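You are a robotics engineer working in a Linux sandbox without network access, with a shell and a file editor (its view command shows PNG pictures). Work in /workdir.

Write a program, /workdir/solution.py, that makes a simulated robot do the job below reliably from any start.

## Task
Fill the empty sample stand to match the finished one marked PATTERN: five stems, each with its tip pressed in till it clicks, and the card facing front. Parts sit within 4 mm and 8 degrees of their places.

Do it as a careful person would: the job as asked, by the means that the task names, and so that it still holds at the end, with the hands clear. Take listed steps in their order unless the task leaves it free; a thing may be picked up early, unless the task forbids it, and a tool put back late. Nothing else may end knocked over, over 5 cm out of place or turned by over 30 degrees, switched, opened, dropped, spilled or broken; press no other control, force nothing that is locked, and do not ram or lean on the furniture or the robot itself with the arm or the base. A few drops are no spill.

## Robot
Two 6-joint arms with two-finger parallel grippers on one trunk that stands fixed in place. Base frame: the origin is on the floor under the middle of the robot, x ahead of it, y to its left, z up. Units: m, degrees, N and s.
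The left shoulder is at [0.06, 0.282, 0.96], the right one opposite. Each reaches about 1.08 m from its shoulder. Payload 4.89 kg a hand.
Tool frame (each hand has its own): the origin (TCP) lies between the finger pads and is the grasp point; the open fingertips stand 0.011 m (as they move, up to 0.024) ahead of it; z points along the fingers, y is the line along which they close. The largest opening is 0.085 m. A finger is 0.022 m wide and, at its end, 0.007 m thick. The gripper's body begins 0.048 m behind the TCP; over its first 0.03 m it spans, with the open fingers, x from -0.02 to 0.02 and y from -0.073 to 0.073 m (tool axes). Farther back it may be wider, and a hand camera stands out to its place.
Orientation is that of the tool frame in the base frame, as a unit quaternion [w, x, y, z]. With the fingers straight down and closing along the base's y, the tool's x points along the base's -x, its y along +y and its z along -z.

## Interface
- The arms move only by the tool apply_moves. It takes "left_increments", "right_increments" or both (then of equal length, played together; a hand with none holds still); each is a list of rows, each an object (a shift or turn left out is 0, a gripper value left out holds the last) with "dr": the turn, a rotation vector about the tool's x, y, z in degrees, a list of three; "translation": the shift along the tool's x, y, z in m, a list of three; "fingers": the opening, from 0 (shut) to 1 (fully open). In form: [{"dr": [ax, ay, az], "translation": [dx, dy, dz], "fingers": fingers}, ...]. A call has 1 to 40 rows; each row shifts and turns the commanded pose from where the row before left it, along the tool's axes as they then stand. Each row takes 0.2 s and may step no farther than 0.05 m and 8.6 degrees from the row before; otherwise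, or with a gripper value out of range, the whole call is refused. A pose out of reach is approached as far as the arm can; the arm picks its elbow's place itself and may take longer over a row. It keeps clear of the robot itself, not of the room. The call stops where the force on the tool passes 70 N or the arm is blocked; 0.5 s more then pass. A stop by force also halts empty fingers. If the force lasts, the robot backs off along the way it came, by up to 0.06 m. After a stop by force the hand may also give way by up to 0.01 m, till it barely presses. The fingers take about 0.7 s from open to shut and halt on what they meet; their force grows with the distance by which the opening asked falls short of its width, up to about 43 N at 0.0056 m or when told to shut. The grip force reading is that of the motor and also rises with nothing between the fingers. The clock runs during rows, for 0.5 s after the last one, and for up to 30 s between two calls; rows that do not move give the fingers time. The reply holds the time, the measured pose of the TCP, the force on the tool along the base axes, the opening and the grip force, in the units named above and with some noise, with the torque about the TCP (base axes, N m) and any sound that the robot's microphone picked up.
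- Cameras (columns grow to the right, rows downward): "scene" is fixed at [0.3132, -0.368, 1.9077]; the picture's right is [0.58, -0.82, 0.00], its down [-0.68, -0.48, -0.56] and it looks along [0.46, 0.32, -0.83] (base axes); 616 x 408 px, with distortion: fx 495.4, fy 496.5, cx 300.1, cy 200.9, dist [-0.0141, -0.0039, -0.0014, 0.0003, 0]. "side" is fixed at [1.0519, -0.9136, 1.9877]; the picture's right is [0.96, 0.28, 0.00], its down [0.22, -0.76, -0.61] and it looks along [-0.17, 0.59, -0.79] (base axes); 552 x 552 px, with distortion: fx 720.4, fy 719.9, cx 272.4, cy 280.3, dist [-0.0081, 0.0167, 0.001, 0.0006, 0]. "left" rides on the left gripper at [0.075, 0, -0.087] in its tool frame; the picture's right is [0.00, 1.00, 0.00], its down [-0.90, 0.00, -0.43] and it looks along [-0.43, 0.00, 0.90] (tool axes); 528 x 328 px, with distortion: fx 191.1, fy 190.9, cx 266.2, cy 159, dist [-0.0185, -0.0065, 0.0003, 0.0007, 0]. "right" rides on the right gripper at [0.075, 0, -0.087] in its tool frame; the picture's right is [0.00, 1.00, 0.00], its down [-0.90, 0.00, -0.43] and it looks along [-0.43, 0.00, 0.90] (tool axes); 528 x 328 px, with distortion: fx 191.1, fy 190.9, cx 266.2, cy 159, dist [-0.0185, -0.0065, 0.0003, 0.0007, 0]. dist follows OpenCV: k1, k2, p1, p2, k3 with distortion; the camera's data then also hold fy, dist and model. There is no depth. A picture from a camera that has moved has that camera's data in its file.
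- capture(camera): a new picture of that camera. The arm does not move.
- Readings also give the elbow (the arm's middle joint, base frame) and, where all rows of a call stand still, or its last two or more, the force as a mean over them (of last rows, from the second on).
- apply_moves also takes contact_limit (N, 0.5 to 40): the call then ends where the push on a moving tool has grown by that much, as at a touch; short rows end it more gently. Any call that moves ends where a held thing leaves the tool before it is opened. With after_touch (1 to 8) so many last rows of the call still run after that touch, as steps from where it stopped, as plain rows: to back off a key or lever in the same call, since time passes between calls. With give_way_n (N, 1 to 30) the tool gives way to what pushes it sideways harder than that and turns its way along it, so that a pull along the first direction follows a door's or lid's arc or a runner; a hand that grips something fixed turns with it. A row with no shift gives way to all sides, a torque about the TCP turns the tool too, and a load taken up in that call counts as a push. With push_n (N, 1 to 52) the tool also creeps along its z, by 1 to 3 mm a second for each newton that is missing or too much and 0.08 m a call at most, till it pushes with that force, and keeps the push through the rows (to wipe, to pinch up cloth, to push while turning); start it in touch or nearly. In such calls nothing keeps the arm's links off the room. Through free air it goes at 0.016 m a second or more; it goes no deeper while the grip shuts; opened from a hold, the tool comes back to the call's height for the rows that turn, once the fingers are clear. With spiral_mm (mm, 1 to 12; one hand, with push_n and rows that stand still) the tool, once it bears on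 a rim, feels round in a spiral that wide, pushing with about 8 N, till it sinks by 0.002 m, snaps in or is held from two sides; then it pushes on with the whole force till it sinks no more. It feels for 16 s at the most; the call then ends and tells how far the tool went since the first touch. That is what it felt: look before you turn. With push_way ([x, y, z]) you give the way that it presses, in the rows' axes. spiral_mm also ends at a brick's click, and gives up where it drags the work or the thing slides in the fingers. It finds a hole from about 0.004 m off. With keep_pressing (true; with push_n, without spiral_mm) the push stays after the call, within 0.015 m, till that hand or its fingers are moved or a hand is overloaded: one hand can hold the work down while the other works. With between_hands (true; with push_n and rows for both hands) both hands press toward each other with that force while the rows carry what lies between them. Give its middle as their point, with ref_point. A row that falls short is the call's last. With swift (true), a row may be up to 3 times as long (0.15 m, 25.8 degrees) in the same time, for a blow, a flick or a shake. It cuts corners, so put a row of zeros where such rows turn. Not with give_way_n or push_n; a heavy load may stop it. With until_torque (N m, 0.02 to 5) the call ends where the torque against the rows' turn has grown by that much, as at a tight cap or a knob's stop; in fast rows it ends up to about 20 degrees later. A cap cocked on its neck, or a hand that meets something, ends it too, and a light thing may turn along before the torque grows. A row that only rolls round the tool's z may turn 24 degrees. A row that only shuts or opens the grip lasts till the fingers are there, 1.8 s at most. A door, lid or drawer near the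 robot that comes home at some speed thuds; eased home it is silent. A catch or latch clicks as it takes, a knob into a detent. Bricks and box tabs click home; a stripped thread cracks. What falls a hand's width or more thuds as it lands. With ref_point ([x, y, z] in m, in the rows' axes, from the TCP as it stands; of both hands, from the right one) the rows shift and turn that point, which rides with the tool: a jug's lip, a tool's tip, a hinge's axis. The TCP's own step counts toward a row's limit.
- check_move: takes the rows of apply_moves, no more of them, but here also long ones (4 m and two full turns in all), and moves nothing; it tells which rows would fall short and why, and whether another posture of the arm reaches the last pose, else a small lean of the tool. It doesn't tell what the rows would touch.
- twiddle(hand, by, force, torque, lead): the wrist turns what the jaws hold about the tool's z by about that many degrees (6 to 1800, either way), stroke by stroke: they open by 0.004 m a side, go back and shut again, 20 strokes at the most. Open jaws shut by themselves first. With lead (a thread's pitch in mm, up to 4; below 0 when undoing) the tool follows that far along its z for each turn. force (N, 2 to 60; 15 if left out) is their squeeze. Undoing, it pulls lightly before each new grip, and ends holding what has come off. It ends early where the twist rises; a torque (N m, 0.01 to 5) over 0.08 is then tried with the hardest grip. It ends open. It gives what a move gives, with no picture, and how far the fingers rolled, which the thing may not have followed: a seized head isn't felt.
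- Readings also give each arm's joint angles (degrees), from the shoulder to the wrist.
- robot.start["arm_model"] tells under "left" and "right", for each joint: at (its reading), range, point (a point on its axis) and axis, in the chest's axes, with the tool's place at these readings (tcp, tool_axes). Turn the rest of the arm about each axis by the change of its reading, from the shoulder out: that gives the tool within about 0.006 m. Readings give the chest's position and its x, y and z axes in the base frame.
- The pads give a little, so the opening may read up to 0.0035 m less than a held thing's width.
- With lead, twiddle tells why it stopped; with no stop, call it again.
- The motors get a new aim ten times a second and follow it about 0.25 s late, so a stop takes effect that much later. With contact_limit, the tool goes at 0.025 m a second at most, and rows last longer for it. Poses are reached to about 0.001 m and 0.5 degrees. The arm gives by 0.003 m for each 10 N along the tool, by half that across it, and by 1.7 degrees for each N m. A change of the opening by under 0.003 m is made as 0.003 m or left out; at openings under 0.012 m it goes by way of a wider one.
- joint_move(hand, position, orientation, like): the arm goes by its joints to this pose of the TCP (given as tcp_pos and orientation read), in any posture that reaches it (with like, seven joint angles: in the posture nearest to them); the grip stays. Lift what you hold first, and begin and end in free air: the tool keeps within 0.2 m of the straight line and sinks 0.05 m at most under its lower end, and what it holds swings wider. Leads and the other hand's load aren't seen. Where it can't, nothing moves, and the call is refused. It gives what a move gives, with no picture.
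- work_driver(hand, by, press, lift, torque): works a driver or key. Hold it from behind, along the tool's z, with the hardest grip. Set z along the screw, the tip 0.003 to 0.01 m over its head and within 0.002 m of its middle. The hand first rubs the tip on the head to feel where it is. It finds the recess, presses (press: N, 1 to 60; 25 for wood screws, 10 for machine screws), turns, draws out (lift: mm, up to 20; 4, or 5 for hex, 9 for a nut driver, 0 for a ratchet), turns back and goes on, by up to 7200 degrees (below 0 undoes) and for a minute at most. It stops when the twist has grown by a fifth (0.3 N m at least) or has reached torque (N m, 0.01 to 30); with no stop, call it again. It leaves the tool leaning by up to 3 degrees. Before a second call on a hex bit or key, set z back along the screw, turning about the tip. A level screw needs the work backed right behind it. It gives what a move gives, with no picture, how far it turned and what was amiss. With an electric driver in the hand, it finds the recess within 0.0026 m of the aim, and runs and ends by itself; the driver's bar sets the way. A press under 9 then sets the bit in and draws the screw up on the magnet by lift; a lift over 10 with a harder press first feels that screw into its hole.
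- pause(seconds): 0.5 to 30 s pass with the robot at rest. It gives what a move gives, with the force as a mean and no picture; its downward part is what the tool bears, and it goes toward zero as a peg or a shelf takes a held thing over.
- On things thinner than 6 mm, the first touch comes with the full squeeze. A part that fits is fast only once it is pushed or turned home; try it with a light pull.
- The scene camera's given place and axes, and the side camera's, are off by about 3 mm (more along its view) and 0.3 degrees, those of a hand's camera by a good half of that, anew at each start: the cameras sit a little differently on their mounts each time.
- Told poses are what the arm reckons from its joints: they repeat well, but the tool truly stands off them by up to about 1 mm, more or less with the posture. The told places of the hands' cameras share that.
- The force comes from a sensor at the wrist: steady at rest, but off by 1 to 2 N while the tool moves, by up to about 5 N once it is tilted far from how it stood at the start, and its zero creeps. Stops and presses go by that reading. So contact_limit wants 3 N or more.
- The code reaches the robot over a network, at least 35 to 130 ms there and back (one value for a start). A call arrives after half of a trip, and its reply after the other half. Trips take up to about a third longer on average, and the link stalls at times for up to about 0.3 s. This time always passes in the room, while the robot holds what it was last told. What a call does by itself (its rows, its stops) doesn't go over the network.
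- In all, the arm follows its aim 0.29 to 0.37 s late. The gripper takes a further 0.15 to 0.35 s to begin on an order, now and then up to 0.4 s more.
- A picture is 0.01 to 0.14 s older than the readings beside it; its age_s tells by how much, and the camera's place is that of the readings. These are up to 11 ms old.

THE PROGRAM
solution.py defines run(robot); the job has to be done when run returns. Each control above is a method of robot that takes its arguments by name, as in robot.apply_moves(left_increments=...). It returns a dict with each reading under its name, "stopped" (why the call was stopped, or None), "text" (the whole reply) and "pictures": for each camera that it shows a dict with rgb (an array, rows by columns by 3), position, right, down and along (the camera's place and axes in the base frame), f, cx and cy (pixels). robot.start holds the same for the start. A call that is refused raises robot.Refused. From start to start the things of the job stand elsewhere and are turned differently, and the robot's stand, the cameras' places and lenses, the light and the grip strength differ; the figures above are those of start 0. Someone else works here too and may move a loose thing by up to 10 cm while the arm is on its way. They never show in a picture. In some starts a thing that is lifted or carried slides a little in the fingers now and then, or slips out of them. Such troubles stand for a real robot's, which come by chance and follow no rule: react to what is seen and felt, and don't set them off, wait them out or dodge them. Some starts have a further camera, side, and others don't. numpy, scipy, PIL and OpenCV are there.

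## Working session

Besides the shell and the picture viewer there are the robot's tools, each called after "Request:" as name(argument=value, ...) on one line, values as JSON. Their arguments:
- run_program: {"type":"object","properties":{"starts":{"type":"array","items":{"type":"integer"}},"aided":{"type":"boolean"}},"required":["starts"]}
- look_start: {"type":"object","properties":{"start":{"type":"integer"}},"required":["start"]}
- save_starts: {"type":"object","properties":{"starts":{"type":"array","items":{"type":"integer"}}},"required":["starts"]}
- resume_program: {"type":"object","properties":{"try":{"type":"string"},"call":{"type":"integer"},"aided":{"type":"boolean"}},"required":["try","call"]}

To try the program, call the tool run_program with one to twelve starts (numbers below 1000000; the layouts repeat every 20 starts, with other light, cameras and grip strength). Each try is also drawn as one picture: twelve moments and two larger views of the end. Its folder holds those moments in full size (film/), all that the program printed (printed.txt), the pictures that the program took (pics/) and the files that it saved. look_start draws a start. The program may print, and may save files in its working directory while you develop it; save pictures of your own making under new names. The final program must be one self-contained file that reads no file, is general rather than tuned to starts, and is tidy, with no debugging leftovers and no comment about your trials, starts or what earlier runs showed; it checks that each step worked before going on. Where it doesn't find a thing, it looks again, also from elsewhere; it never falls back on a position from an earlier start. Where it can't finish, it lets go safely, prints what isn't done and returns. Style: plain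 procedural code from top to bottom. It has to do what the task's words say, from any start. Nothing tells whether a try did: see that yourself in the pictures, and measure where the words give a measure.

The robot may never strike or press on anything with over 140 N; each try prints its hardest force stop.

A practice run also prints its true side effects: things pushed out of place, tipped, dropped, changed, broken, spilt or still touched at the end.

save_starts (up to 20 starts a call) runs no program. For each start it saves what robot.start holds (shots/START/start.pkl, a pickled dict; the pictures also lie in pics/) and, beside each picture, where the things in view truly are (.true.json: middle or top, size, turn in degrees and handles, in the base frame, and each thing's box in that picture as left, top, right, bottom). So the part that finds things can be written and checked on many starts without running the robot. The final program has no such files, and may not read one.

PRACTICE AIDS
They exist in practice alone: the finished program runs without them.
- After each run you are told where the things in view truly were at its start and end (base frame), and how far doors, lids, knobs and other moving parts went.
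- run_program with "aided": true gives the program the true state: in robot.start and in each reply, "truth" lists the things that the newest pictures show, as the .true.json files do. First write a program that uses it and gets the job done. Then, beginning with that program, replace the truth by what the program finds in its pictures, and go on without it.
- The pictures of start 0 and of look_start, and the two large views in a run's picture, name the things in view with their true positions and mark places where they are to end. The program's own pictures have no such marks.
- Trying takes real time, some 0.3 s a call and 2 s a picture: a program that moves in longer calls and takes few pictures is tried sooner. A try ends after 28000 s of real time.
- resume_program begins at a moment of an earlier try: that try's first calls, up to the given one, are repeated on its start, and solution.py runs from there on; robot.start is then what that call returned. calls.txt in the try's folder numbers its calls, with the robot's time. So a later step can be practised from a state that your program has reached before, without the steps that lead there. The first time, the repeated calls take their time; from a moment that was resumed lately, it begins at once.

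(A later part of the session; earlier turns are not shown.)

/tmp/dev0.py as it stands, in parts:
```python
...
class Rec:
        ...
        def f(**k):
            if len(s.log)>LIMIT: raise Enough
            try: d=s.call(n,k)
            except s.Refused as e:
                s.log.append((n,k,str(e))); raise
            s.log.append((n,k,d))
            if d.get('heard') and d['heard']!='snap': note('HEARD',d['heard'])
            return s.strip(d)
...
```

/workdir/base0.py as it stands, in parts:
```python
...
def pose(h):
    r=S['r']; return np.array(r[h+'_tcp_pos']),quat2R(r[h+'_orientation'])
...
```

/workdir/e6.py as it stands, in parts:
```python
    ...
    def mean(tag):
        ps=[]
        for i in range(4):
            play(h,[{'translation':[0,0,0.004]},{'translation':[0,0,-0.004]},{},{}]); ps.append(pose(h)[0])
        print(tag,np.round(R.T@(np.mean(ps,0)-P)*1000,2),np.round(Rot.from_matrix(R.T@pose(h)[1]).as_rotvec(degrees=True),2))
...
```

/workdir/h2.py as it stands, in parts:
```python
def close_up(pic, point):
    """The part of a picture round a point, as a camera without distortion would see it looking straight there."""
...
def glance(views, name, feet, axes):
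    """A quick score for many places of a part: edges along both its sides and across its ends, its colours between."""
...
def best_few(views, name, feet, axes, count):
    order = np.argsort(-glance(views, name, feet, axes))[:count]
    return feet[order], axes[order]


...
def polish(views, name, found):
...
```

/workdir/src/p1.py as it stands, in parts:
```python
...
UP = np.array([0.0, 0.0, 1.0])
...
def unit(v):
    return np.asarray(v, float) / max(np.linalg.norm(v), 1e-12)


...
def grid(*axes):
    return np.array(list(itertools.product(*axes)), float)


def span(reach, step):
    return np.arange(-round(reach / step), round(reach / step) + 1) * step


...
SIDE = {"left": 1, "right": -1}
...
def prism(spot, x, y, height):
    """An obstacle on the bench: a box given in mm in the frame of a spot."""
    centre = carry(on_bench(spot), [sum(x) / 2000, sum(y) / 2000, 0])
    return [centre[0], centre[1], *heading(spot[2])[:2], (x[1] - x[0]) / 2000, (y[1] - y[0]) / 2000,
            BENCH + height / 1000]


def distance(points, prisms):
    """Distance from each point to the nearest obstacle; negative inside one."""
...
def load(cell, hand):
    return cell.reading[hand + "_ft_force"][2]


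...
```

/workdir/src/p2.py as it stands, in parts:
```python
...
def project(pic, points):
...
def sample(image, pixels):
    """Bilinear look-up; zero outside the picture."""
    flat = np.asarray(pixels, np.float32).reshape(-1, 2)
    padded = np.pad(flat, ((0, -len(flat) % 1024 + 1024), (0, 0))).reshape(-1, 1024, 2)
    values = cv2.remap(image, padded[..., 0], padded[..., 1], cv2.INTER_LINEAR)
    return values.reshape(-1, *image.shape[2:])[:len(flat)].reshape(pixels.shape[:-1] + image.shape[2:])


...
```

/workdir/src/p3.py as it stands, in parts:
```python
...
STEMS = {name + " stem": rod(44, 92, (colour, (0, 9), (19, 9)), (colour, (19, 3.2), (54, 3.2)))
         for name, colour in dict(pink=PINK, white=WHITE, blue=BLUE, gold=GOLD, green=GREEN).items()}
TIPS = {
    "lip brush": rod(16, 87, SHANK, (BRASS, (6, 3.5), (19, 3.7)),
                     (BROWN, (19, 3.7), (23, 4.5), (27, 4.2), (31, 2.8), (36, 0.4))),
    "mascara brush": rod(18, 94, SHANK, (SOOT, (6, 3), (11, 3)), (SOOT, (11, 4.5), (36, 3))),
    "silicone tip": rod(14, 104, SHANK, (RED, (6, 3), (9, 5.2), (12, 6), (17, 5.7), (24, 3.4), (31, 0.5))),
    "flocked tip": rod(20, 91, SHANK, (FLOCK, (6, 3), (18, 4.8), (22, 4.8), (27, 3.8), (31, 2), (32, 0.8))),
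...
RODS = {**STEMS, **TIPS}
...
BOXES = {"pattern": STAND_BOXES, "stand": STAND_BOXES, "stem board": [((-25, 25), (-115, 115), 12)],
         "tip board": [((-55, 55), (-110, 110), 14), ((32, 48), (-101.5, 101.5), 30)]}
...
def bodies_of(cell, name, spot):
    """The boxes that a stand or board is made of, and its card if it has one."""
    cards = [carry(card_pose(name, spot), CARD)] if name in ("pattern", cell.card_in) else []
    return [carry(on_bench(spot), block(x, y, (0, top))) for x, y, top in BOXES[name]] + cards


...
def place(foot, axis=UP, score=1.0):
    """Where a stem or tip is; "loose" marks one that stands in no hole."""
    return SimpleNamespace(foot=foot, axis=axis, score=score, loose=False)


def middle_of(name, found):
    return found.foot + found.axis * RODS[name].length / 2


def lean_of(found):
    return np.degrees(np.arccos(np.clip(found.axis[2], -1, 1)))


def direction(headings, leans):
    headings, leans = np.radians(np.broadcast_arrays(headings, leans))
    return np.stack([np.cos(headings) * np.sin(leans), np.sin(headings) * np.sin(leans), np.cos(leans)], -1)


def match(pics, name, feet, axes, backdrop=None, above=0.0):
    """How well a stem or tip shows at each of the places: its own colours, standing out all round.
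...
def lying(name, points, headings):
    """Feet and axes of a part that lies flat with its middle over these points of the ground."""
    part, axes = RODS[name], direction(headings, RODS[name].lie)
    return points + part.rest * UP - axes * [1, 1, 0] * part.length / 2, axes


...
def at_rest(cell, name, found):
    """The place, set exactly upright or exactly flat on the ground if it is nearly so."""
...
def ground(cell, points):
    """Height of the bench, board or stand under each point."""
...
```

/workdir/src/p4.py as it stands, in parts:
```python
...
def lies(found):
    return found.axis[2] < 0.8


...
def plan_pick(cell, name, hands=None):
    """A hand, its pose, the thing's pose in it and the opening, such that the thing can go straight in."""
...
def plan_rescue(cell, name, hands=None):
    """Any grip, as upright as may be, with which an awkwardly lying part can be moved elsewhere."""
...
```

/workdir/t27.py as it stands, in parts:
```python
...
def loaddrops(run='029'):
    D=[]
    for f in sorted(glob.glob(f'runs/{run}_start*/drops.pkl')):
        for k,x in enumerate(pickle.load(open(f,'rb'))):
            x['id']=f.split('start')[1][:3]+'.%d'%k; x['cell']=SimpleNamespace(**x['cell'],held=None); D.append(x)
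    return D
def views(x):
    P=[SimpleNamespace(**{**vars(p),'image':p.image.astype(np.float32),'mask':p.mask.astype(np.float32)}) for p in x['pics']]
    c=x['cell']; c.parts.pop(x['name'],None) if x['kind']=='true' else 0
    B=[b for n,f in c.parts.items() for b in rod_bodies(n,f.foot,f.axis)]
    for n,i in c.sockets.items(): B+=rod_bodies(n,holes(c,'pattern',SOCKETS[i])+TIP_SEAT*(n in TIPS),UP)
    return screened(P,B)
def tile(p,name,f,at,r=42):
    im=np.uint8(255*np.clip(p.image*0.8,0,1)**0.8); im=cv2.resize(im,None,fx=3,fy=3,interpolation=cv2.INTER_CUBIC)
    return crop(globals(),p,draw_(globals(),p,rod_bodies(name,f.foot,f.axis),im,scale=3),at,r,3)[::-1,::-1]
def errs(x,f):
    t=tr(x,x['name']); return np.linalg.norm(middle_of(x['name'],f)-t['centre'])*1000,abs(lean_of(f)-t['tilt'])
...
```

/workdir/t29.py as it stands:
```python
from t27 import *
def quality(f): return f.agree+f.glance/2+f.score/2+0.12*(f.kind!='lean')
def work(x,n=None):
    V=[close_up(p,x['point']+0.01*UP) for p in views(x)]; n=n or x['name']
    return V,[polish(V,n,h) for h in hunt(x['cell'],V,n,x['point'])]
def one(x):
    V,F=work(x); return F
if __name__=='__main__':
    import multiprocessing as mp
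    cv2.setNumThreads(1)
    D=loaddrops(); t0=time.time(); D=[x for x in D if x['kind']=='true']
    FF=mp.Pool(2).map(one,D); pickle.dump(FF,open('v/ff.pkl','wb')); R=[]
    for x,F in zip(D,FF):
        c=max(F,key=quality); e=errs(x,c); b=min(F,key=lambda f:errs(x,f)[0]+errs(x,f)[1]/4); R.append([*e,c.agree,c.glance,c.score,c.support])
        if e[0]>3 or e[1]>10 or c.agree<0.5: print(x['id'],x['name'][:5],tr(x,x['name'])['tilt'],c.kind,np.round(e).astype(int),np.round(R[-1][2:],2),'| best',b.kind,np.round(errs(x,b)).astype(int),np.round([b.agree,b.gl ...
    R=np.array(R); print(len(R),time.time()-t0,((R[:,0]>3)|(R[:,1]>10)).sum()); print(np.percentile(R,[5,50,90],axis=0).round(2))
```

```bash
cd /workdir; cat > t31.py <<'E'
from t29 import *
D=loaddrops(); A=pickle.load(open('v/all.pkl','rb'))
print(np.mean([[a[n][2],a[n][3]] for a in A for n in RODS],0))
def q2(f): return f.agree+f.glance/2+f.score/2
rows=[]
for x,a in zip(D,A):
    B={n:max(a[n][1],key=quality) for n in RODS}
    order=sorted(RODS,key=lambda n:-quality(B[n]))
    if x['kind']=='true':
        c=B[x['name']]; e=errs(x,c)
        # only other names whose fit is at the same place
        oth=[n for n in order if n!=x['name'] and np.linalg.norm(middle_of(n,B[n])-tr(x,x['name'])['centre'])<0.02]
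        o=oth[0] if oth else None
        rows.append((q2(c),c.agree,c.glance,c.score,q2(B[o]) if o else 0,e[0]))
        if e[0]>3 or e[1]>10 or (o and q2(B[o])>q2(c)-0.15) or q2(c)<0.9: print('T',x['id'],x['name'][:5],c.kind,tr(x,x['name'])['tilt'],np.round(e).astype(int),np.round([c.agree,c.glance,c.score,q2(c)],2),'|',o and o[:5],o and np.round([B[o].agree,B[o].glance,B[o].score,q2(B[o])],2))
    else:
        n=order[0]; f=B[n]
        d=min((np.linalg.norm(middle_of(n,f)-t['centre']),k) for k,t in x['T'].items() if 'centre' in t)
        print('F',x['id'],n[:5],f.kind,np.round(middle_of(n,f),3),np.round([f.agree,f.glance,f.score,q2(f)],2),d[1][:14],int(d[0]*1000))
print(np.percentile(rows,[3,10,50,90,97],axis=0).round(2))
E
python3 t31.py
```

```text
[0.205 0.297]
F 150.3 flock flat [ 0.553 -0.243  0.755] [0.38 0.49 0.46 0.86] steel ball tip 170
F 150.4 flock flat [ 0.553 -0.255  0.755] [0.37 0.48 0.49 0.86] steel ball tip 163
F 150.5 masca lean [0.843 0.141 0.76 ] [0.59 0.85 0.64 1.33] right press tr 120
T 150.7 steel lean 79 [ 5 17] [0.41 0.86 0.32 1.  ] | silic [0.33 0.16 0.05 0.43]
T 150.8 pink  up 0 [5 0] [0.63 0.62 0.51 1.2 ] | gold  [0.61 0.12 0.07 0.7 ]
T 150.11 white lean 72 [ 5 12] [0.51 0.75 0.5  1.13] | lip b [0.42 0.15 0.03 0.51]
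F 151.2 flock lean [ 0.901 -0.327  0.779] [0.63 0.63 0.08 0.98] silicone tip 72
F 151.3 masca lean [ 0.921 -0.017  0.765] [0.6  0.7  0.38 1.14] empty sample s 54
F 151.4 masca lean [ 0.908 -0.002  0.79 ] [0.57 0.66 0.38 1.09] empty sample s 41
T 151.10 white up 0 [12  0] [0.53 0.67 0.44 1.09] | flock [0.27 0.44 0.44 0.71]
F 152.2 steel lean [ 0.827 -0.443  0.776] [0.48 0.69 0.51 1.08] silicone tip 90
F 152.3 flock flat [0.883 0.077 0.755] [0.47 0.66 0.43 1.02] right press tr 63
F 152.4 masca lean [ 0.813 -0.017  0.762] [0.52 0.46 0.36 0.93] empty sample s 92
T 152.9 steel flat 35 [41 42] [0.32 0.6  0.01 0.62] | None None
F 153.3 steel lean [0.878 0.102 0.763] [0.38 0.84 0.58 1.09] staking pin 90
F 153.4 flock lean [0.879 0.099 0.759] [0.55 0.73 0.41 1.12] staking pin 90
F 153.5 masca lean [0.826 0.103 0.791] [0.63 0.73 0.38 1.18] pattern stand 76
F 154.3 steel flat [0.76  0.336 0.754] [0.53 0.83 0.53 1.21] stem board 29
F 154.4 flock lean [0.93  0.109 0.759] [0.54 0.64 0.3  1.01] right press tr 71
F 154.5 flock flat [0.934 0.109 0.755] [0.49 0.6  0.33 0.95] right press tr 71
F 155.3 flock flat [0.779 0.111 0.755] [0.47 0.71 0.42 1.04] right press tr 94
F 155.4 masca lean [ 0.722 -0.005  0.777] [0.53 0.53 0.53 1.06] right press tr 81
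F 155.5 flock flat [ 0.786 -0.04   0.755] [0.53 0.68 0.46 1.1 ] right press tr 71
T 155.6 steel flat 79 [33  2] [0.3  0.55 0.22 0.68] | masca [0.29 0.18 0.09 0.43]
T 155.8 flock flat 91 [1 0] [0.54 0.65 0.44 1.09] | steel [0.41 0.78 0.32 0.96]
F 156.3 flock flat [0.653 0.233 0.755] [0.55 0.72 0.58 1.2 ] gold sample st 48
F 156.4 flock flat [0.653 0.239 0.755] [0.53 0.71 0.63 1.2 ] gold sample st 48
F 156.5 white lean [0.678 0.299 0.746] [0.4  0.73 0.38 0.95] white sample s 44
T 156.7 steel flat 80 [26  3] [0.36 0.7  0.   0.71] | masca [0.31 0.37 0.19 0.59]
T 156.8 white flat 90 [1 2] [0.9  1.03 0.73 1.77] | flock [0.76 1.08 0.83 1.72]
F 157.3 flock flat [ 0.833 -0.355  0.755] [0.48 0.66 0.21 0.91] silicone tip 34
F 157.4 masca lean [0.941 0.057 0.761] [0.63 0.87 0.62 1.37] right press tr 70
F 157.5 flock flat [0.923 0.124 0.755] [0.46 0.51 0.28 0.86] right press tr 38
T 157.11 steel lean 84 [1 1] [0.65 0.87 0.72 1.44] | flock [0.72 0.97 0.81 1.61]
F 158.3 flock flat [0.982 0.036 0.755] [0.61 0.82 0.37 1.21] right press tr 71
F 158.4 flock flat [ 0.969 -0.468  0.755] [0.58 0.63 0.   0.9 ] parts tray 106
F 158.5 flock lean [ 0.876 -0.488  0.749] [0.57 0.68 0.17 1.  ] large flocked  93
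T 158.9 steel lean 79 [ 2 16] [0.56 0.71 0.28 1.06] | flock [0.41 0.63 0.31 0.88]
T 158.10 flock flat 91 [49  0] [0.57 0.78 0.   0.96] | lip b [0.25 0.02 0.03 0.27]
F 159.2 masca lean [ 0.89  -0.101  0.764] [0.7  0.9  0.59 1.44] staking pin 78
F 159.3 flock flat [0.648 0.074 0.755] [0.54 0.68 0.53 1.15] blue sample st 40
F 159.4 flock flat [0.648 0.073 0.755] [0.52 0.63 0.51 1.09] blue sample st 40
[[ 0.93  0.41  0.57  0.19  0.    0.25]
 [ 1.05  0.54  0.67  0.36  0.    0.44]
 [ 1.5   0.76  0.88  0.6   0.76  1.15]
 [ 1.74  0.85  1.06  0.79  1.13  2.39]
 [ 1.82  0.89  1.2   0.84  1.56 26.98]]
```

```bash
cd /workdir; cat > t32.py <<'E'
from t29 import *
D=loaddrops(); A=pickle.load(open('v/all.pkl','rb'))
def q2(f): return f.agree+f.glance/2+f.score/2
T=[]
for x,a in zip(D,A):
    if x['id'] not in sys.argv[1:]: continue
    B={n:max(a[n][1],key=quality) for n in RODS}
    n=x['name'] if x['kind']=='true' else max(RODS,key=lambda n:quality(B[n])); f=B[n]
    V=[close_up(p,x['point']+0.01*UP) for p in views(x)]
    row=[cv2.resize(tile(p,n,f,middle_of(n,f),36),(180,180)) for p in V]; row+=[np.zeros_like(row[0])]*(3-len(row))
    im=np.hstack(row).copy(); cv2.putText(im,x['id']+n[:5],(2,14),0,0.5,(255,0,0),1); T.append(im)
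T+=[np.zeros_like(T[0])]*(-len(T)%3)
Image.fromarray(np.vstack([np.hstack(T[i:i+3]) for i in range(0,len(T),3)])).save('v/a.png')
E
python3 t32.py 150.5 151.3 152.2 153.5 154.3 155.5 156.3 157.4 158.3 159.2 159.3 155.6 156.7 152.9 157.11
```

```text
Traceback (most recent call last):
  File "/workdir/t32.py", line 13, in <module>
    Image.fromarray(np.vstack([np.hstack(T[i:i+3]) for i in range(0,len(T),3)])).save('v/a.png')
    ^^^^^
NameError: name 'Image' is not defined
```

View /workdir/v/a.png

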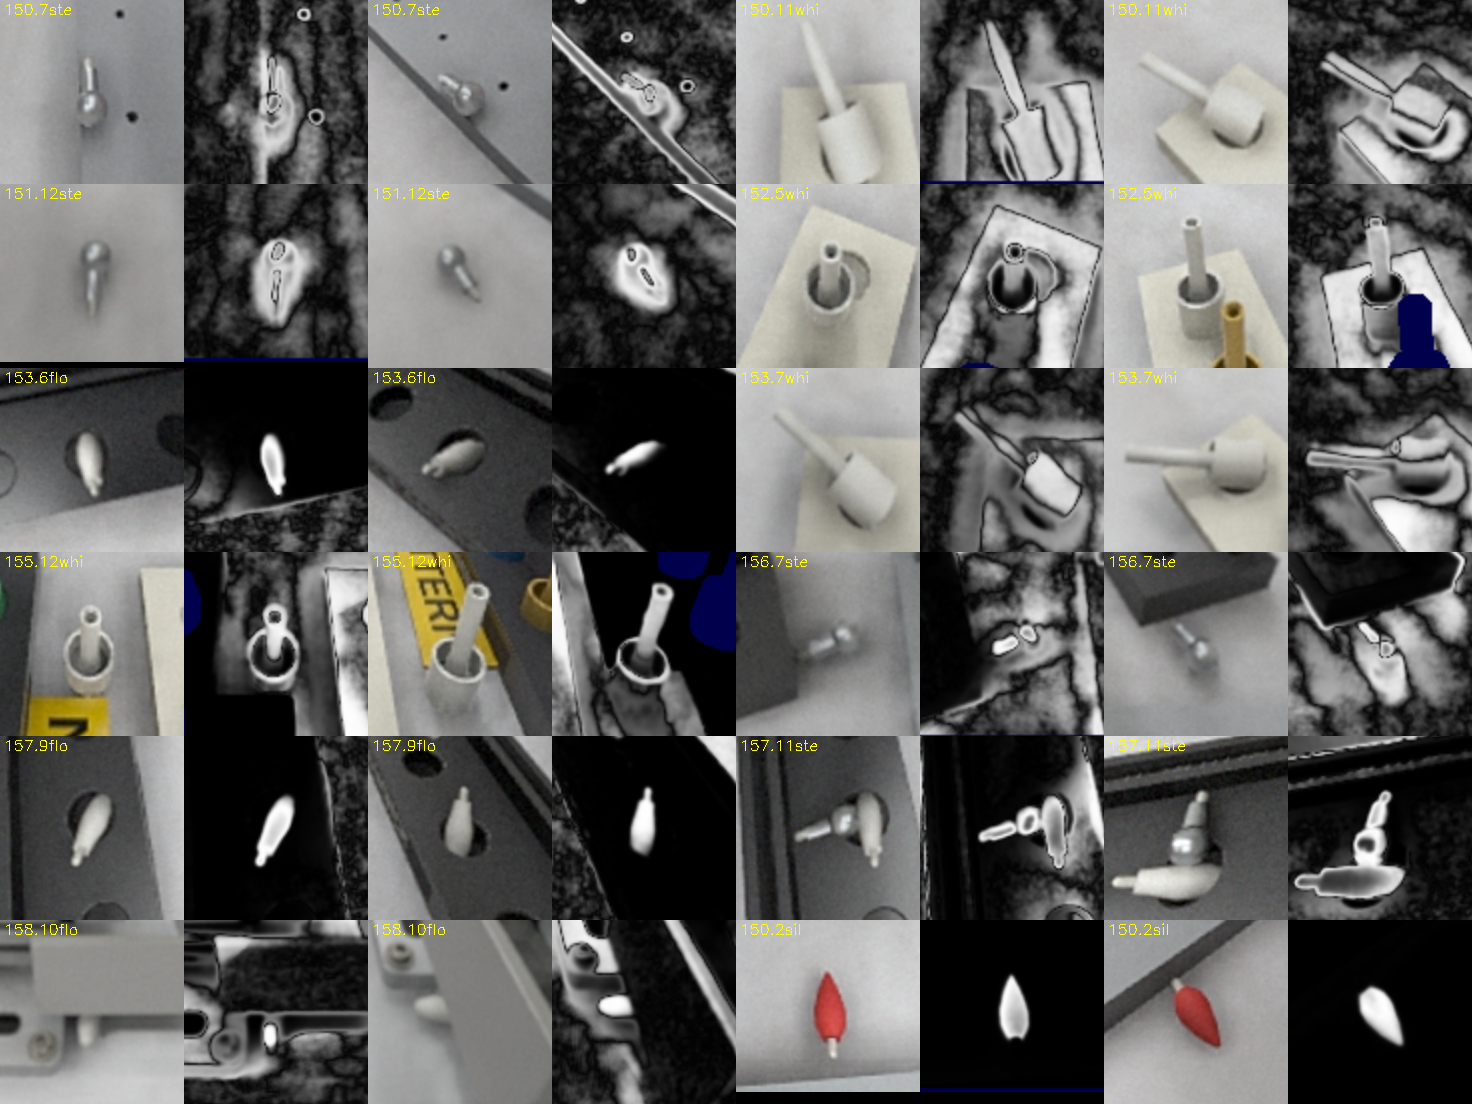

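```bash
cd /workdir; sed -i '1a from PIL import Image' t32.py; python3 t32.py 150.5 151.3 152.2 153.5 154.3 155.5 156.3 157.4 158.3 159.2 159.3 155.6 156.7 152.9 157.11
```

```text
(no output)
```

View /workdir/v/a.png

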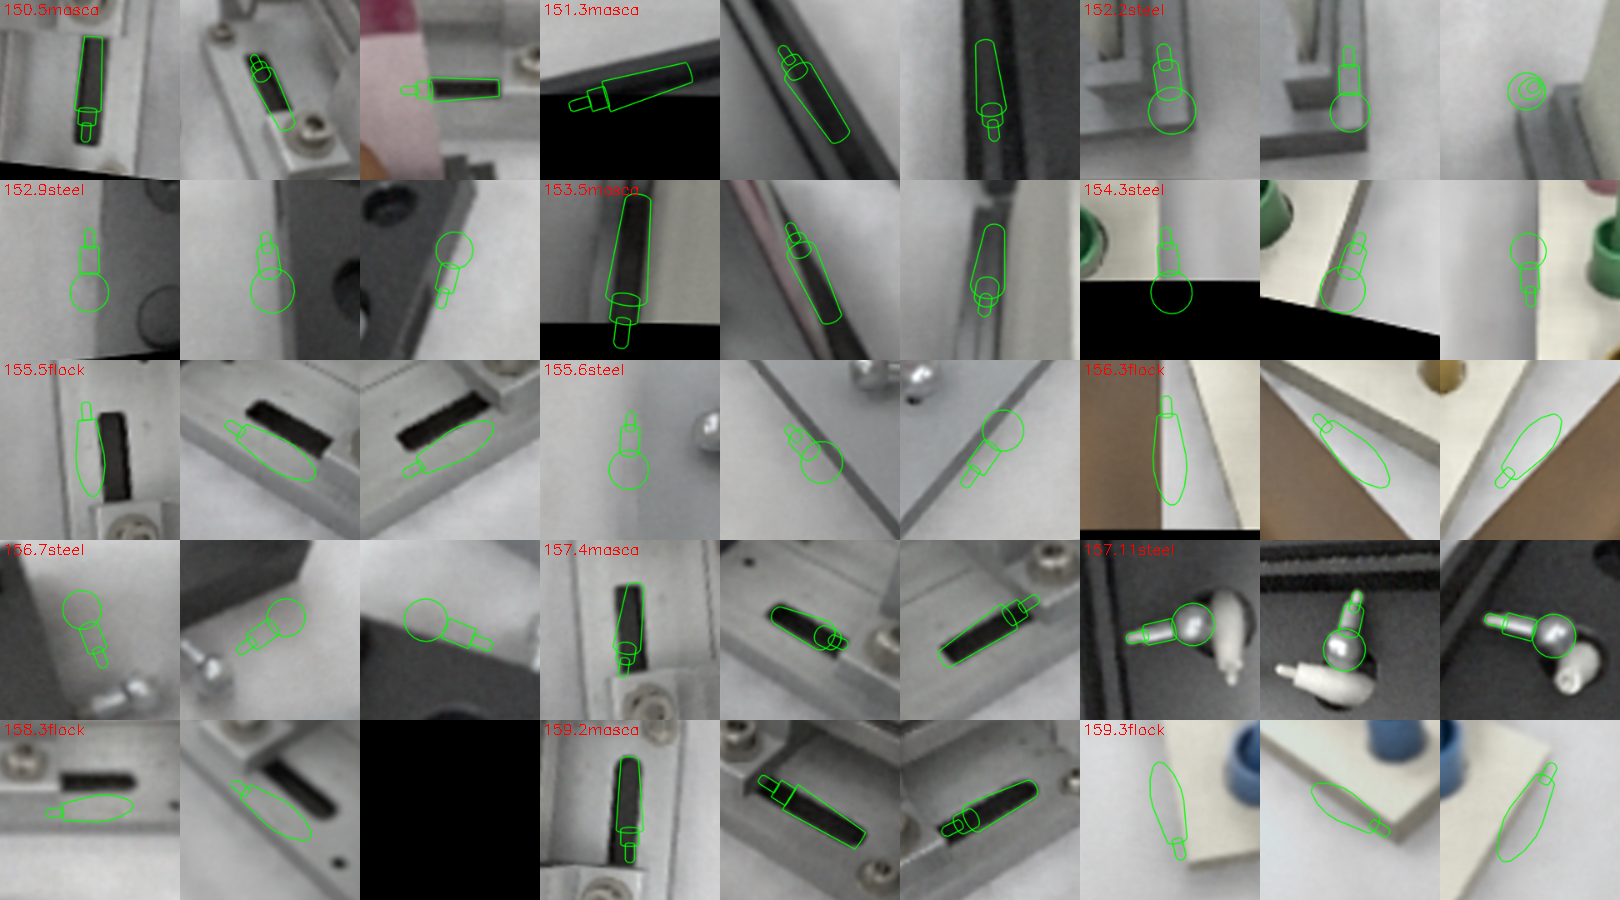

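```bash
cd /workdir; cat > t33.py <<'E'
from t29 import *
D=loaddrops(); A=pickle.load(open('v/all.pkl','rb'))
import collections
C=collections.Counter(); first=True
mounts={h:(np.array([0.075,0,-0.087]),None) for h in SIDE}
for x,a in zip(D,A):
    if x['kind']!='true': first=False; continue
    n=x['name']; t=tr(x,n); f=max(a[n][1],key=quality); c=x['cell']; c.mounts=mounts
    initial=int(x['id'][4:])<3 and n in TIPS and abs(t['tilt']-RODS[n].lie)<4 and t['centre'][2]<0.757
    if initial: continue
    if errs(x,f)[0]>6: print(x['id'],n,'badfit',np.round(t['centre'],3),t['tilt']); continue
    c.parts[n]=at_rest(c,n,f); keep={k:v for k,v in c.parts.items()}
    sup=[k for k,s in c.spots.items() if distance(np.array([t['centre']])*[1,1,0],[prism(s,*BOXES[k][0])])[0]<0]
    p=plan_pick(c,n); r=None if p or not lies(f) else plan_rescue(c,n)
    kind='up' if lean_of(f)<8 else 'flat' if abs(lean_of(f)-RODS[n].lie)<0.1 else 'lean'
    key=('stem' if n in STEMS else 'tip',kind,sup[0] if sup else 'behind' if t['centre'][0]>c.area[1] else 'bench','pick' if p else 'rescue' if r else 'NONE'); C[key]+=1
    if not p and not r: print(x['id'],n,key,np.round(t['centre'],3),t['tilt'],np.round(c.area,2))
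for k in sorted(C): print(k,C[k])
print([ (x['id'],k,np.round(t['centre'],2)) for x,y in zip(D,D[1:]+D[:1]) if x['id'][:3]!=y['id'][:3] for k,t in x['T'].items() if (k in TIPS or k in TN.values()) and t['centre'][2]<0.7])
E
python3 t33.py
```

```text
151.8 flocked tip ('tip', 'flat', 'bench', 'NONE') [ 0.855 -0.064  0.755] 91 [ 0.67  0.97 -0.49  0.53]
151.10 white stem badfit [0.86  0.059 0.785] 0
152.9 steel ball tip badfit [ 0.745 -0.133  0.769] 35
155.6 steel ball tip badfit [ 0.638 -0.296  0.768] 79
155.7 gold stem ('stem', 'flat', 'stem board', 'NONE') [0.595 0.215 0.771] 90 [ 0.47  0.77 -0.58  0.38]
155.8 flocked tip ('tip', 'flat', 'bench', 'NONE') [ 0.723 -0.212  0.755] 91 [ 0.47  0.77 -0.58  0.38]
156.7 steel ball tip badfit [ 0.818 -0.191  0.754] 80
158.10 flocked tip badfit [ 1.001 -0.201  0.755] 91
('stem', 'flat', 'bench', 'pick') 5
('stem', 'flat', 'bench', 'rescue') 4
('stem', 'flat', 'stand', 'rescue') 1
('stem', 'flat', 'stem board', 'NONE') 1
('stem', 'flat', 'stem board', 'pick') 2
('stem', 'flat', 'stem board', 'rescue') 1
('stem', 'lean', 'stand', 'pick') 3
('stem', 'lean', 'stand', 'rescue') 1
('stem', 'lean', 'stem board', 'pick') 8
('stem', 'lean', 'stem board', 'rescue') 1
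('stem', 'up', 'bench', 'pick') 10
('stem', 'up', 'stand', 'pick') 10
('stem', 'up', 'stem board', 'pick') 2
('tip', 'flat', 'bench', 'NONE') 2
('tip', 'flat', 'bench', 'pick') 2
('tip', 'flat', 'bench', 'rescue') 2
('tip', 'flat', 'stand', 'pick') 3
('tip', 'flat', 'tip board', 'rescue') 2
('tip', 'lean', 'bench', 'rescue') 2
('tip', 'lean', 'stand', 'rescue') 2
('tip', 'lean', 'tip board', 'pick') 2
[]
```

```bash
cd /workdir; cp -r src src_old5; cat > h3.py <<'E'
NULL=1; RANGE=0.6; RERANK=1; CC=0.015
def close_up(cell, pic, point):
    along = unit(point - pic.eye)
    right = unit(np.cross(pic.axes[1], along))
    axes, focal = np.array([right, np.cross(along, right), along]), 1.25 * pic.raw["f"]
    rays = grid(np.arange(200) - 99.5, np.arange(200) - 99.5, [focal])[:, [1, 0, 2]] @ axes
    pixels = project(pic, pic.eye + rays / focal).reshape(200, 200, 2)
    view = SimpleNamespace(eye=pic.eye, axes=axes, image=sample(pic.image, pixels), mask=sample(pic.mask, pixels),
                           raw=dict(f=focal, fy=focal, cx=100, cy=100, dist=[0] * 5))
    smooth = cv2.GaussianBlur(view.image, (0, 0), 1.0)
    slope = np.gradient(smooth, axis=1) + 1j * np.gradient(smooth, axis=0)
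    grain = (slope ** 2).sum(-1) / ((abs(slope) ** 2).sum(-1) + CC ** 2)
    if NULL:
        lines = np.zeros((200, 200), np.uint8)
        for box in (body for name, spot in cell.spots.items() for body in bodies_of(cell, name, spot)[:1]):
            for a, b in ((0, 2), (2, 6), (6, 4), (4, 0), (1, 3), (3, 7), (7, 5), (5, 1)):
                cv2.polylines(lines, [np.int32(np.round(project(view, np.linspace(box[a], box[b], 30))))], False, 1, 4)
        grain *= 1 - NULL * lines
    view.grain = np.dstack([grain.real, grain.imag, view.mask]).astype(np.float32)
    return view

def hunt(cell, views, name, point):
    half, random = RODS[name].length / 2, np.random.default_rng(0)
    steps = span(0.012 + RANGE * half, 0.002)
    points = point + grid(steps, steps, [0])
    points[:, 2] = ground(cell, points)
    headings = np.arange(0, 360, 6)
    feet, axes = lying(name, np.repeat(points, len(headings), 0), np.tile(headings, len(points)))
    feet, axes = best_few(views[:1], name, feet, axes, 3000)
    starts = [("flat", *best_few(views, name, feet, axes, 300))]
    nearer, leans = grid(np.arange(-0.012, 0.03, 0.003), span(55, 11) + 90).T
    middles = (feet + half * axes)[:300:2, None] + nearer[:, None] * unit(views[0].eye - point)
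    axes = direction(np.degrees(np.arctan2(axes[:300:2, 1:2], axes[:300:2, :1])), leans)
    starts.append(("lean", *best_few(views, name, (middles - half * axes).reshape(-1, 3), axes.reshape(-1, 3), 300)))
    found = []
    for kind, feet, axes in starts:
        if RERANK:
            order = np.argsort(-glance(views, name, feet, axes) - RERANK * match(views, name, feet, axes)); feet, axes = feet[order], axes[order]
        for way in (1, -1):
            keep = way * (axes @ axes[0]) > 0
            f, a = feet[keep][:20], axes[keep][:20]
            if not len(f):
                f, a = feet[:20] + 2 * half * axes[:20], -axes[:20]
            if kind == "lean":
                for spread in (1, 0.7, 0.5, 0.35):
                    parents = np.arange(400) % len(f)
                    noise = spread * random.normal(size=(2, 400, 3)) * (np.arange(400) >= len(f))[:, None]
                    middles, a = (f + half * a)[parents] + 0.002 * noise[0], a[parents] + 0.12 * noise[1]
                    a /= np.linalg.norm(a, axis=1, keepdims=True)
                    f, a = best_few(views, name, middles - half * a, a, 20)
            found.append(place(f[0], a[0])); found[-1].kind = kind
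    feet = np.vstack([points + [dx, dy, 0] for dx in (0, 0.001) for dy in (0, 0.001)])
    f, a = best_few(views, name, feet, np.tile(UP, (len(feet), 1)), 1)
    found.append(place(f[0], a[0])); found[-1].kind = "up"
    return found
E
cat > t34.py <<'E'
from t29 import *
exec(open('h2.py').read()); exec(open('h3.py').read())
for a in sys.argv[1:]: exec(a)
def q2(f): return f.agree+f.glance/2+f.score/2
def one(x):
    V=[close_up(x['cell'],p,x['point']+0.01*UP) for p in views(x)]
    return max(((n,polish(V,n,h)) for n in x['names'] for h in hunt(x['cell'],V,n,x['point'])),key=lambda e:quality(e[1]))
if __name__=='__main__':
    import multiprocessing as mp
    cv2.setNumThreads(1)
    D=loaddrops(); A=pickle.load(open('v/all.pkl','rb')); t0=time.time()
    for x,a in zip(D,A): x['names']=[x['name']] if x['kind']=='true' else [max(RODS,key=lambda n:max(map(quality,a[n][1])))]
    FF=mp.Pool(2).map(one,D,1); R=[]; Q=[]
    for x,(n,c) in zip(D,FF):
        if x['kind']!='true': Q.append(q2(c)); continue
        e=errs(x,c); R.append([*e,c.agree,c.glance,c.score,q2(c)])
        if e[0]>3 or e[1]>10 or q2(c)<0.95: print(x['id'],x['name'][:5],tr(x,x['name'])['tilt'],c.kind,np.round(e).astype(int),np.round(R[-1][2:],2))
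    R=np.array(R); print(len(R),int(time.time()-t0),((R[:,0]>3)|(R[:,1]>10)).sum()); print(np.percentile(R,[5,50,90],axis=0).round(2)); print(np.round(np.sort(Q),2))
E
export OMP_NUM_THREADS=1; python3 t34.py NULL=0; python3 t34.py NULL=1;  python3 t34.py NULL=0.6 CC=0.022
```

```text
150.8 pink  0 up [5 0] [0.63 0.62 0.51 1.2 ]
150.11 white 72 lean [11 17] [0.53 0.88 0.43 1.19]
151.10 white 0 up [12  0] [0.53 0.67 0.44 1.09]
151.12 steel 79 lean [ 6 46] [0.38 0.74 0.39 0.95]
152.9 steel 35 flat [28 42] [0.29 0.52 0.06 0.59]
155.6 steel 79 flat [35  2] [0.27 0.55 0.28 0.69]
155.10 green 73 lean [4 2] [0.62 0.76 0.54 1.27]
156.7 steel 80 flat [3 3] [0.35 0.51 0.28 0.75]
158.9 steel 79 lean [7 7] [0.5  0.59 0.33 0.96]
158.10 flock 91 lean [50 33] [0.52 0.75 0.19 0.99]
159.5 steel 79 lean [4 3] [0.52 0.68 0.37 1.05]
97 36 11
[[0.38 0.   0.52 0.57 0.32 0.97]
 [1.17 0.   0.76 0.88 0.6  1.5 ]
 [3.26 2.18 0.85 1.06 0.79 1.75]]
[0.59 0.61 0.74 0.8  0.84 0.86 0.86 0.88 0.88 0.88 0.89 0.91 0.94 0.95 0.95 0.95 0.98 1.03 1.03 1.03 1.04 1.09 1.1  1.12 1.15 1.15 1.16 1.21 1.3  1.34]
150.7 steel 79 lean [1 4] [0.42 0.65 0.33 0.91]
150.8 pink  0 up [5 0] [0.55 0.53 0.51 1.07]
150.11 white 72 lean [ 2 17] [0.47 0.8  0.58 1.16]
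151.10 white 0 up [12  0] [0.54 0.67 0.44 1.09]
151.12 steel 79 lean [ 6 46] [0.38 0.74 0.39 0.95]
152.5 white 0 up [1 0] [0.47 0.51 0.41 0.93]
152.9 steel 35 flat [ 8 42] [0.46 0.38 0.46 0.88]
153.7 white 73 lean [2 9] [0.37 0.52 0.51 0.88]
155.6 steel 79 flat [32  2] [0.18 0.36 0.47 0.59]
155.10 green 73 lean [3 7] [0.6  0.76 0.44 1.2 ]
155.12 white 0 up [2 0] [0.48 0.49 0.37 0.91]
156.7 steel 80 flat [3 3] [0.38 0.54 0.28 0.78]
158.9 steel 79 lean [3 3] [0.57 0.74 0.32 1.1 ]
158.10 flock 91 lean [50 33] [0.52 0.75 0.19 0.99]
159.5 steel 79 lean [4 3] [0.52 0.68 0.37 1.05]
97 39 11
[[0.37 0.   0.45 0.51 0.34 0.91]
 [1.19 0.   0.73 0.85 0.6  1.46]
 [2.71 3.05 0.83 1.04 0.79 1.69]]
[0.59 0.63 0.65 0.68 0.7  0.71 0.72 0.73 0.75 0.78 0.79 0.84 0.86 0.86 0.88 0.94 0.95 0.95 0.96 0.97 1.01 1.03 1.03 1.04 1.07 1.09 1.1  1.23 1.3  1.35]
150.7 steel 79 lean [2 4] [0.44 0.62 0.3  0.9 ]
150.8 pink  0 up [5 0] [0.56 0.55 0.51 1.1 ]
150.11 white 72 lean [10 20] [0.45 0.78 0.45 1.06]
151.10 white 0 up [12  0] [0.52 0.65 0.44 1.06]
152.5 white 0 up [1 0] [0.47 0.48 0.41 0.91]
152.9 steel 35 flat [ 8 42] [0.44 0.37 0.46 0.86]
153.10 steel 79 flat [1 2] [0.53 0.48 0.34 0.94]
155.6 steel 79 flat [32  2] [0.17 0.38 0.48 0.6 ]
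155.10 green 73 lean [4 3] [0.58 0.73 0.51 1.19]
155.12 white 0 up [2 0] [0.49 0.52 0.37 0.94]
156.7 steel 80 flat [3 3] [0.34 0.49 0.28 0.73]
158.9 steel 79 lean [ 3 10] [0.52 0.66 0.29 1.  ]
158.10 flock 91 lean [48  8] [0.42 0.6  0.28 0.87]
159.8 pink  72 lean [3 4] [0.48 0.76 0.52 1.12]
97 37 10
[[0.38 0.   0.44 0.52 0.33 0.91]
 [1.15 0.   0.73 0.84 0.6  1.45]
 [2.68 2.65 0.82 1.03 0.79 1.69]]
[0.37 0.48 0.55 0.67 0.7  0.72 0.75 0.76 0.77 0.78 0.79 0.81 0.81 0.82 0.82 0.85 0.86 0.86 0.96 0.97 0.97 0.99 1.01 1.03 1.06 1.07 1.08 1.16 1.21 1.25]
```

```bash
cd /workdir; cat > t35.py <<'E'
from t29 import *
from PIL import Image
D=loaddrops(); A=pickle.load(open('v/all.pkl','rb')); T=[]
for x,a in zip(D,A):
    if x['kind']!='true' or x['name']!='steel ball tip': continue
    n=x['name']; f=max(a[n][1],key=quality); t=tr(x,n)
    V=[close_up(p,np.array(t['centre'])) for p in views(x)]
    row=[cv2.resize(np.uint8(np.clip(p.image[72:128,72:128]*200,0,255)),(168,168),interpolation=cv2.INTER_CUBIC) for p in V]; row+=[np.zeros_like(row[0])]*(3-len(row))
    im=np.hstack(row).copy(); cv2.putText(im,x['id'],(2,14),0,0.5,(255,0,0),1); T.append(im)
    if errs(x,f)[0]<2.5:
        print(x['id'],[np.round(np.mean([sample(p.image,project(p,f.foot+h/1000*f.axis+np.outer([-.6,0,.6],unit(np.cross(f.axis,p.eye-f.foot)))*r/1000)).mean() for p in V]),2) for h,r in ((2,1.5),(4,1.5),(8,3),(12,3),(17,5),(20,6),(23,5))])
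T+=[np.zeros_like(T[0])]*(-len(T)%3)
Image.fromarray(np.vstack([np.hstack(T[i:i+3]) for i in range(0,len(T),3)])).save('v/a.png')
E
python3 t35.py | sed 's/np.float32//g'
```

```text
151.12 [(0.65), (0.6), (0.58), (0.62), (0.51), (0.6), (0.67)]
153.10 [(0.58), (0.49), (0.48), (0.51), (0.62), (0.73), (0.68)]
157.11 [(0.77), (0.72), (0.65), (0.64), (0.58), (0.77), (0.53)]
158.9 [(0.69), (0.64), (0.7), (0.75), (0.63), (0.64), (0.6)]
159.5 [(0.76), (0.66), (0.66), (0.67), (0.64), (0.67), (0.61)]
```

View /workdir/v/a.png

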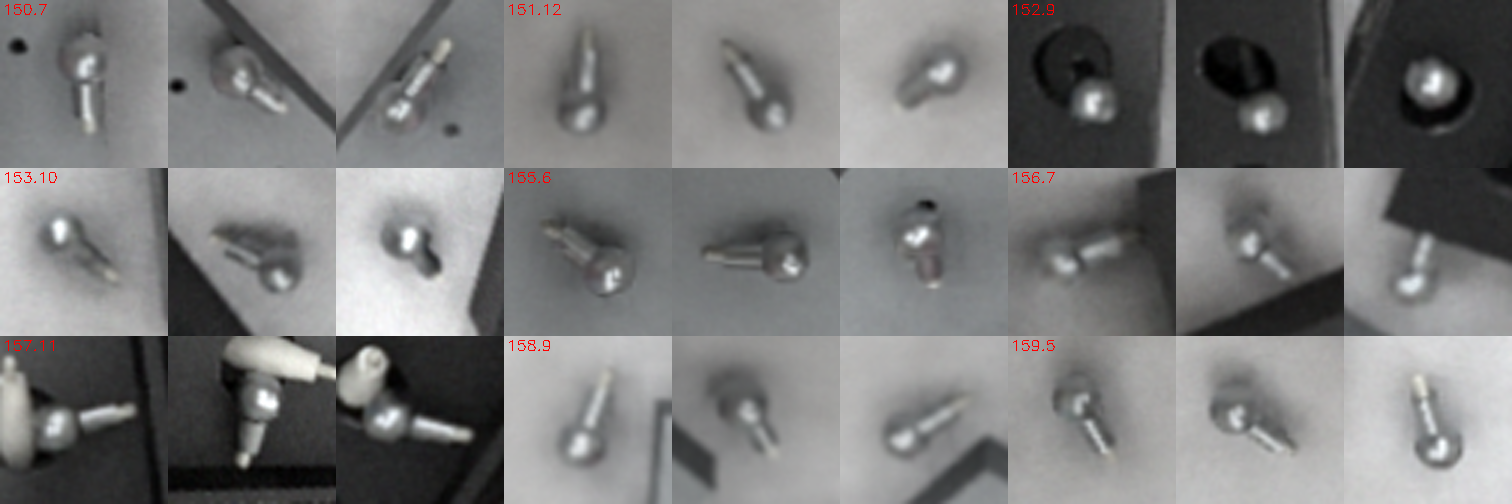

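```bash
cd /workdir; cat > h4.py <<'E'
GL=0.4
_glance=glance; _cu=close_up
def close_up(cell,pic,point):
    view=_cu(cell,pic,point); grey=view.image.mean(-1)
    view.glints=cv2.dilate(np.tanh((cv2.GaussianBlur(grey,(0,0),1.3)-cv2.GaussianBlur(grey,(0,0),4))/0.08),np.ones((3,3)))
    return view
def glance(views,name,feet,axes):
    s=_glance(views,name,feet,axes)
    if name=='steel ball tip':
        ball=feet+0.02*axes+0.002*UP
        s=0.8*s+GL*np.mean([sample(v.glints,project(v,ball)) for v in views],0)
    return s
E
sed -i "s/exec(open('h3.py').read())/exec(open('h3.py').read()); exec(open('h4.py').read()); NULL=0/" t34.py
export OMP_NUM_THREADS=1; python3 t34.py ; python3 t34.py GL=0.6 RANGE=1
```

```text
150.8 pink  0 up [5 0] [0.63 0.62 0.51 1.2 ]
150.11 white 72 lean [11 17] [0.53 0.88 0.43 1.19]
151.10 white 0 up [12  0] [0.53 0.67 0.44 1.09]
152.9 steel 35 flat [ 8 42] [0.46 0.71 0.46 1.04]
155.10 green 73 lean [4 2] [0.62 0.76 0.54 1.27]
156.7 steel 80 flat [3 3] [0.37 0.68 0.35 0.88]
158.10 flock 91 lean [50 33] [0.52 0.75 0.19 0.99]
97 37 7
[[0.38 0.   0.53 0.66 0.34 1.04]
 [1.06 0.   0.76 0.9  0.6  1.5 ]
 [2.3  2.   0.85 1.06 0.79 1.75]]
[0.61 0.64 0.74 0.8  0.84 0.86 0.86 0.88 0.88 0.88 0.89 0.91 0.94 0.95 0.95 0.95 0.98 1.03 1.03 1.04 1.07 1.1  1.12 1.12 1.15 1.15 1.16 1.21 1.3  1.34]
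150.8 pink  0 up [5 0] [0.63 0.62 0.51 1.2 ]
150.11 white 72 lean [ 3 13] [0.53 0.75 0.5  1.15]
151.10 white 0 up [12  0] [0.53 0.67 0.44 1.09]
152.9 steel 35 lean [ 8 19] [0.61 0.93 0.55 1.35]
155.10 green 73 lean [4 2] [0.63 0.76 0.54 1.27]
156.7 steel 80 flat [3 3] [0.37 0.81 0.35 0.94]
158.10 flock 91 flat [48  0] [0.55 0.73 0.42 1.13]
97 39 7
[[0.36 0.   0.53 0.66 0.35 1.08]
 [1.15 0.   0.76 0.91 0.6  1.5 ]
 [2.39 2.   0.85 1.1  0.79 1.75]]
[0.69 0.82 0.86 0.87 0.92 0.92 0.93 0.93 0.94 0.99 1.02 1.02 1.04 1.04 1.04 1.05 1.06 1.08 1.09 1.1  1.11 1.11 1.15 1.19 1.21 1.3  1.3  1.35 1.37 1.51]
```

```bash
cd /workdir; cat > t36.py <<'E'
from t29 import *
from PIL import Image
D=loaddrops(); A=pickle.load(open('v/all.pkl','rb')); T=[]
mounts={h:(np.array([0.075,0,-0.087]),None) for h in SIDE}
for x,a in zip(D,A):
    if x['kind']!='true': continue
    n=x['name']; t=tr(x,n); f=max(a[n][1],key=quality); c=x['cell']; c.mounts=mounts
    if errs(x,f)[0]>6 and x['id']!='156.7': continue
    V=[close_up(p,np.array(t['centre'])) for p in views(x)]
    c.parts[n]=at_rest(c,n,f)
    if plan_pick(c,n): continue
    r=plan_rescue(c,n)
    s='NONE' if not r else 'skew %d tilt %d'%(np.degrees(np.arcsin(min(1,abs(r.pose[1][:,1]@f.axis)))),np.degrees(np.arccos(-r.pose[1][2,2])))
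    im=cv2.resize(np.uint8(np.clip(V[0].image[30:170,30:170]*200,0,255)),(224,224),interpolation=cv2.INTER_CUBIC)[::-1,::-1].copy()
    cv2.putText(im,x['id']+' '+s,(2,14),0,0.5,(255,0,0),1); T.append(im)
T+=[np.zeros_like(T[0])]*(-len(T)%7)
Image.fromarray(np.vstack([np.hstack(T[i:i+7]) for i in range(0,len(T),7)])).save('v/a.png')
E
python3 t36.py
```

```text
(no output)
```

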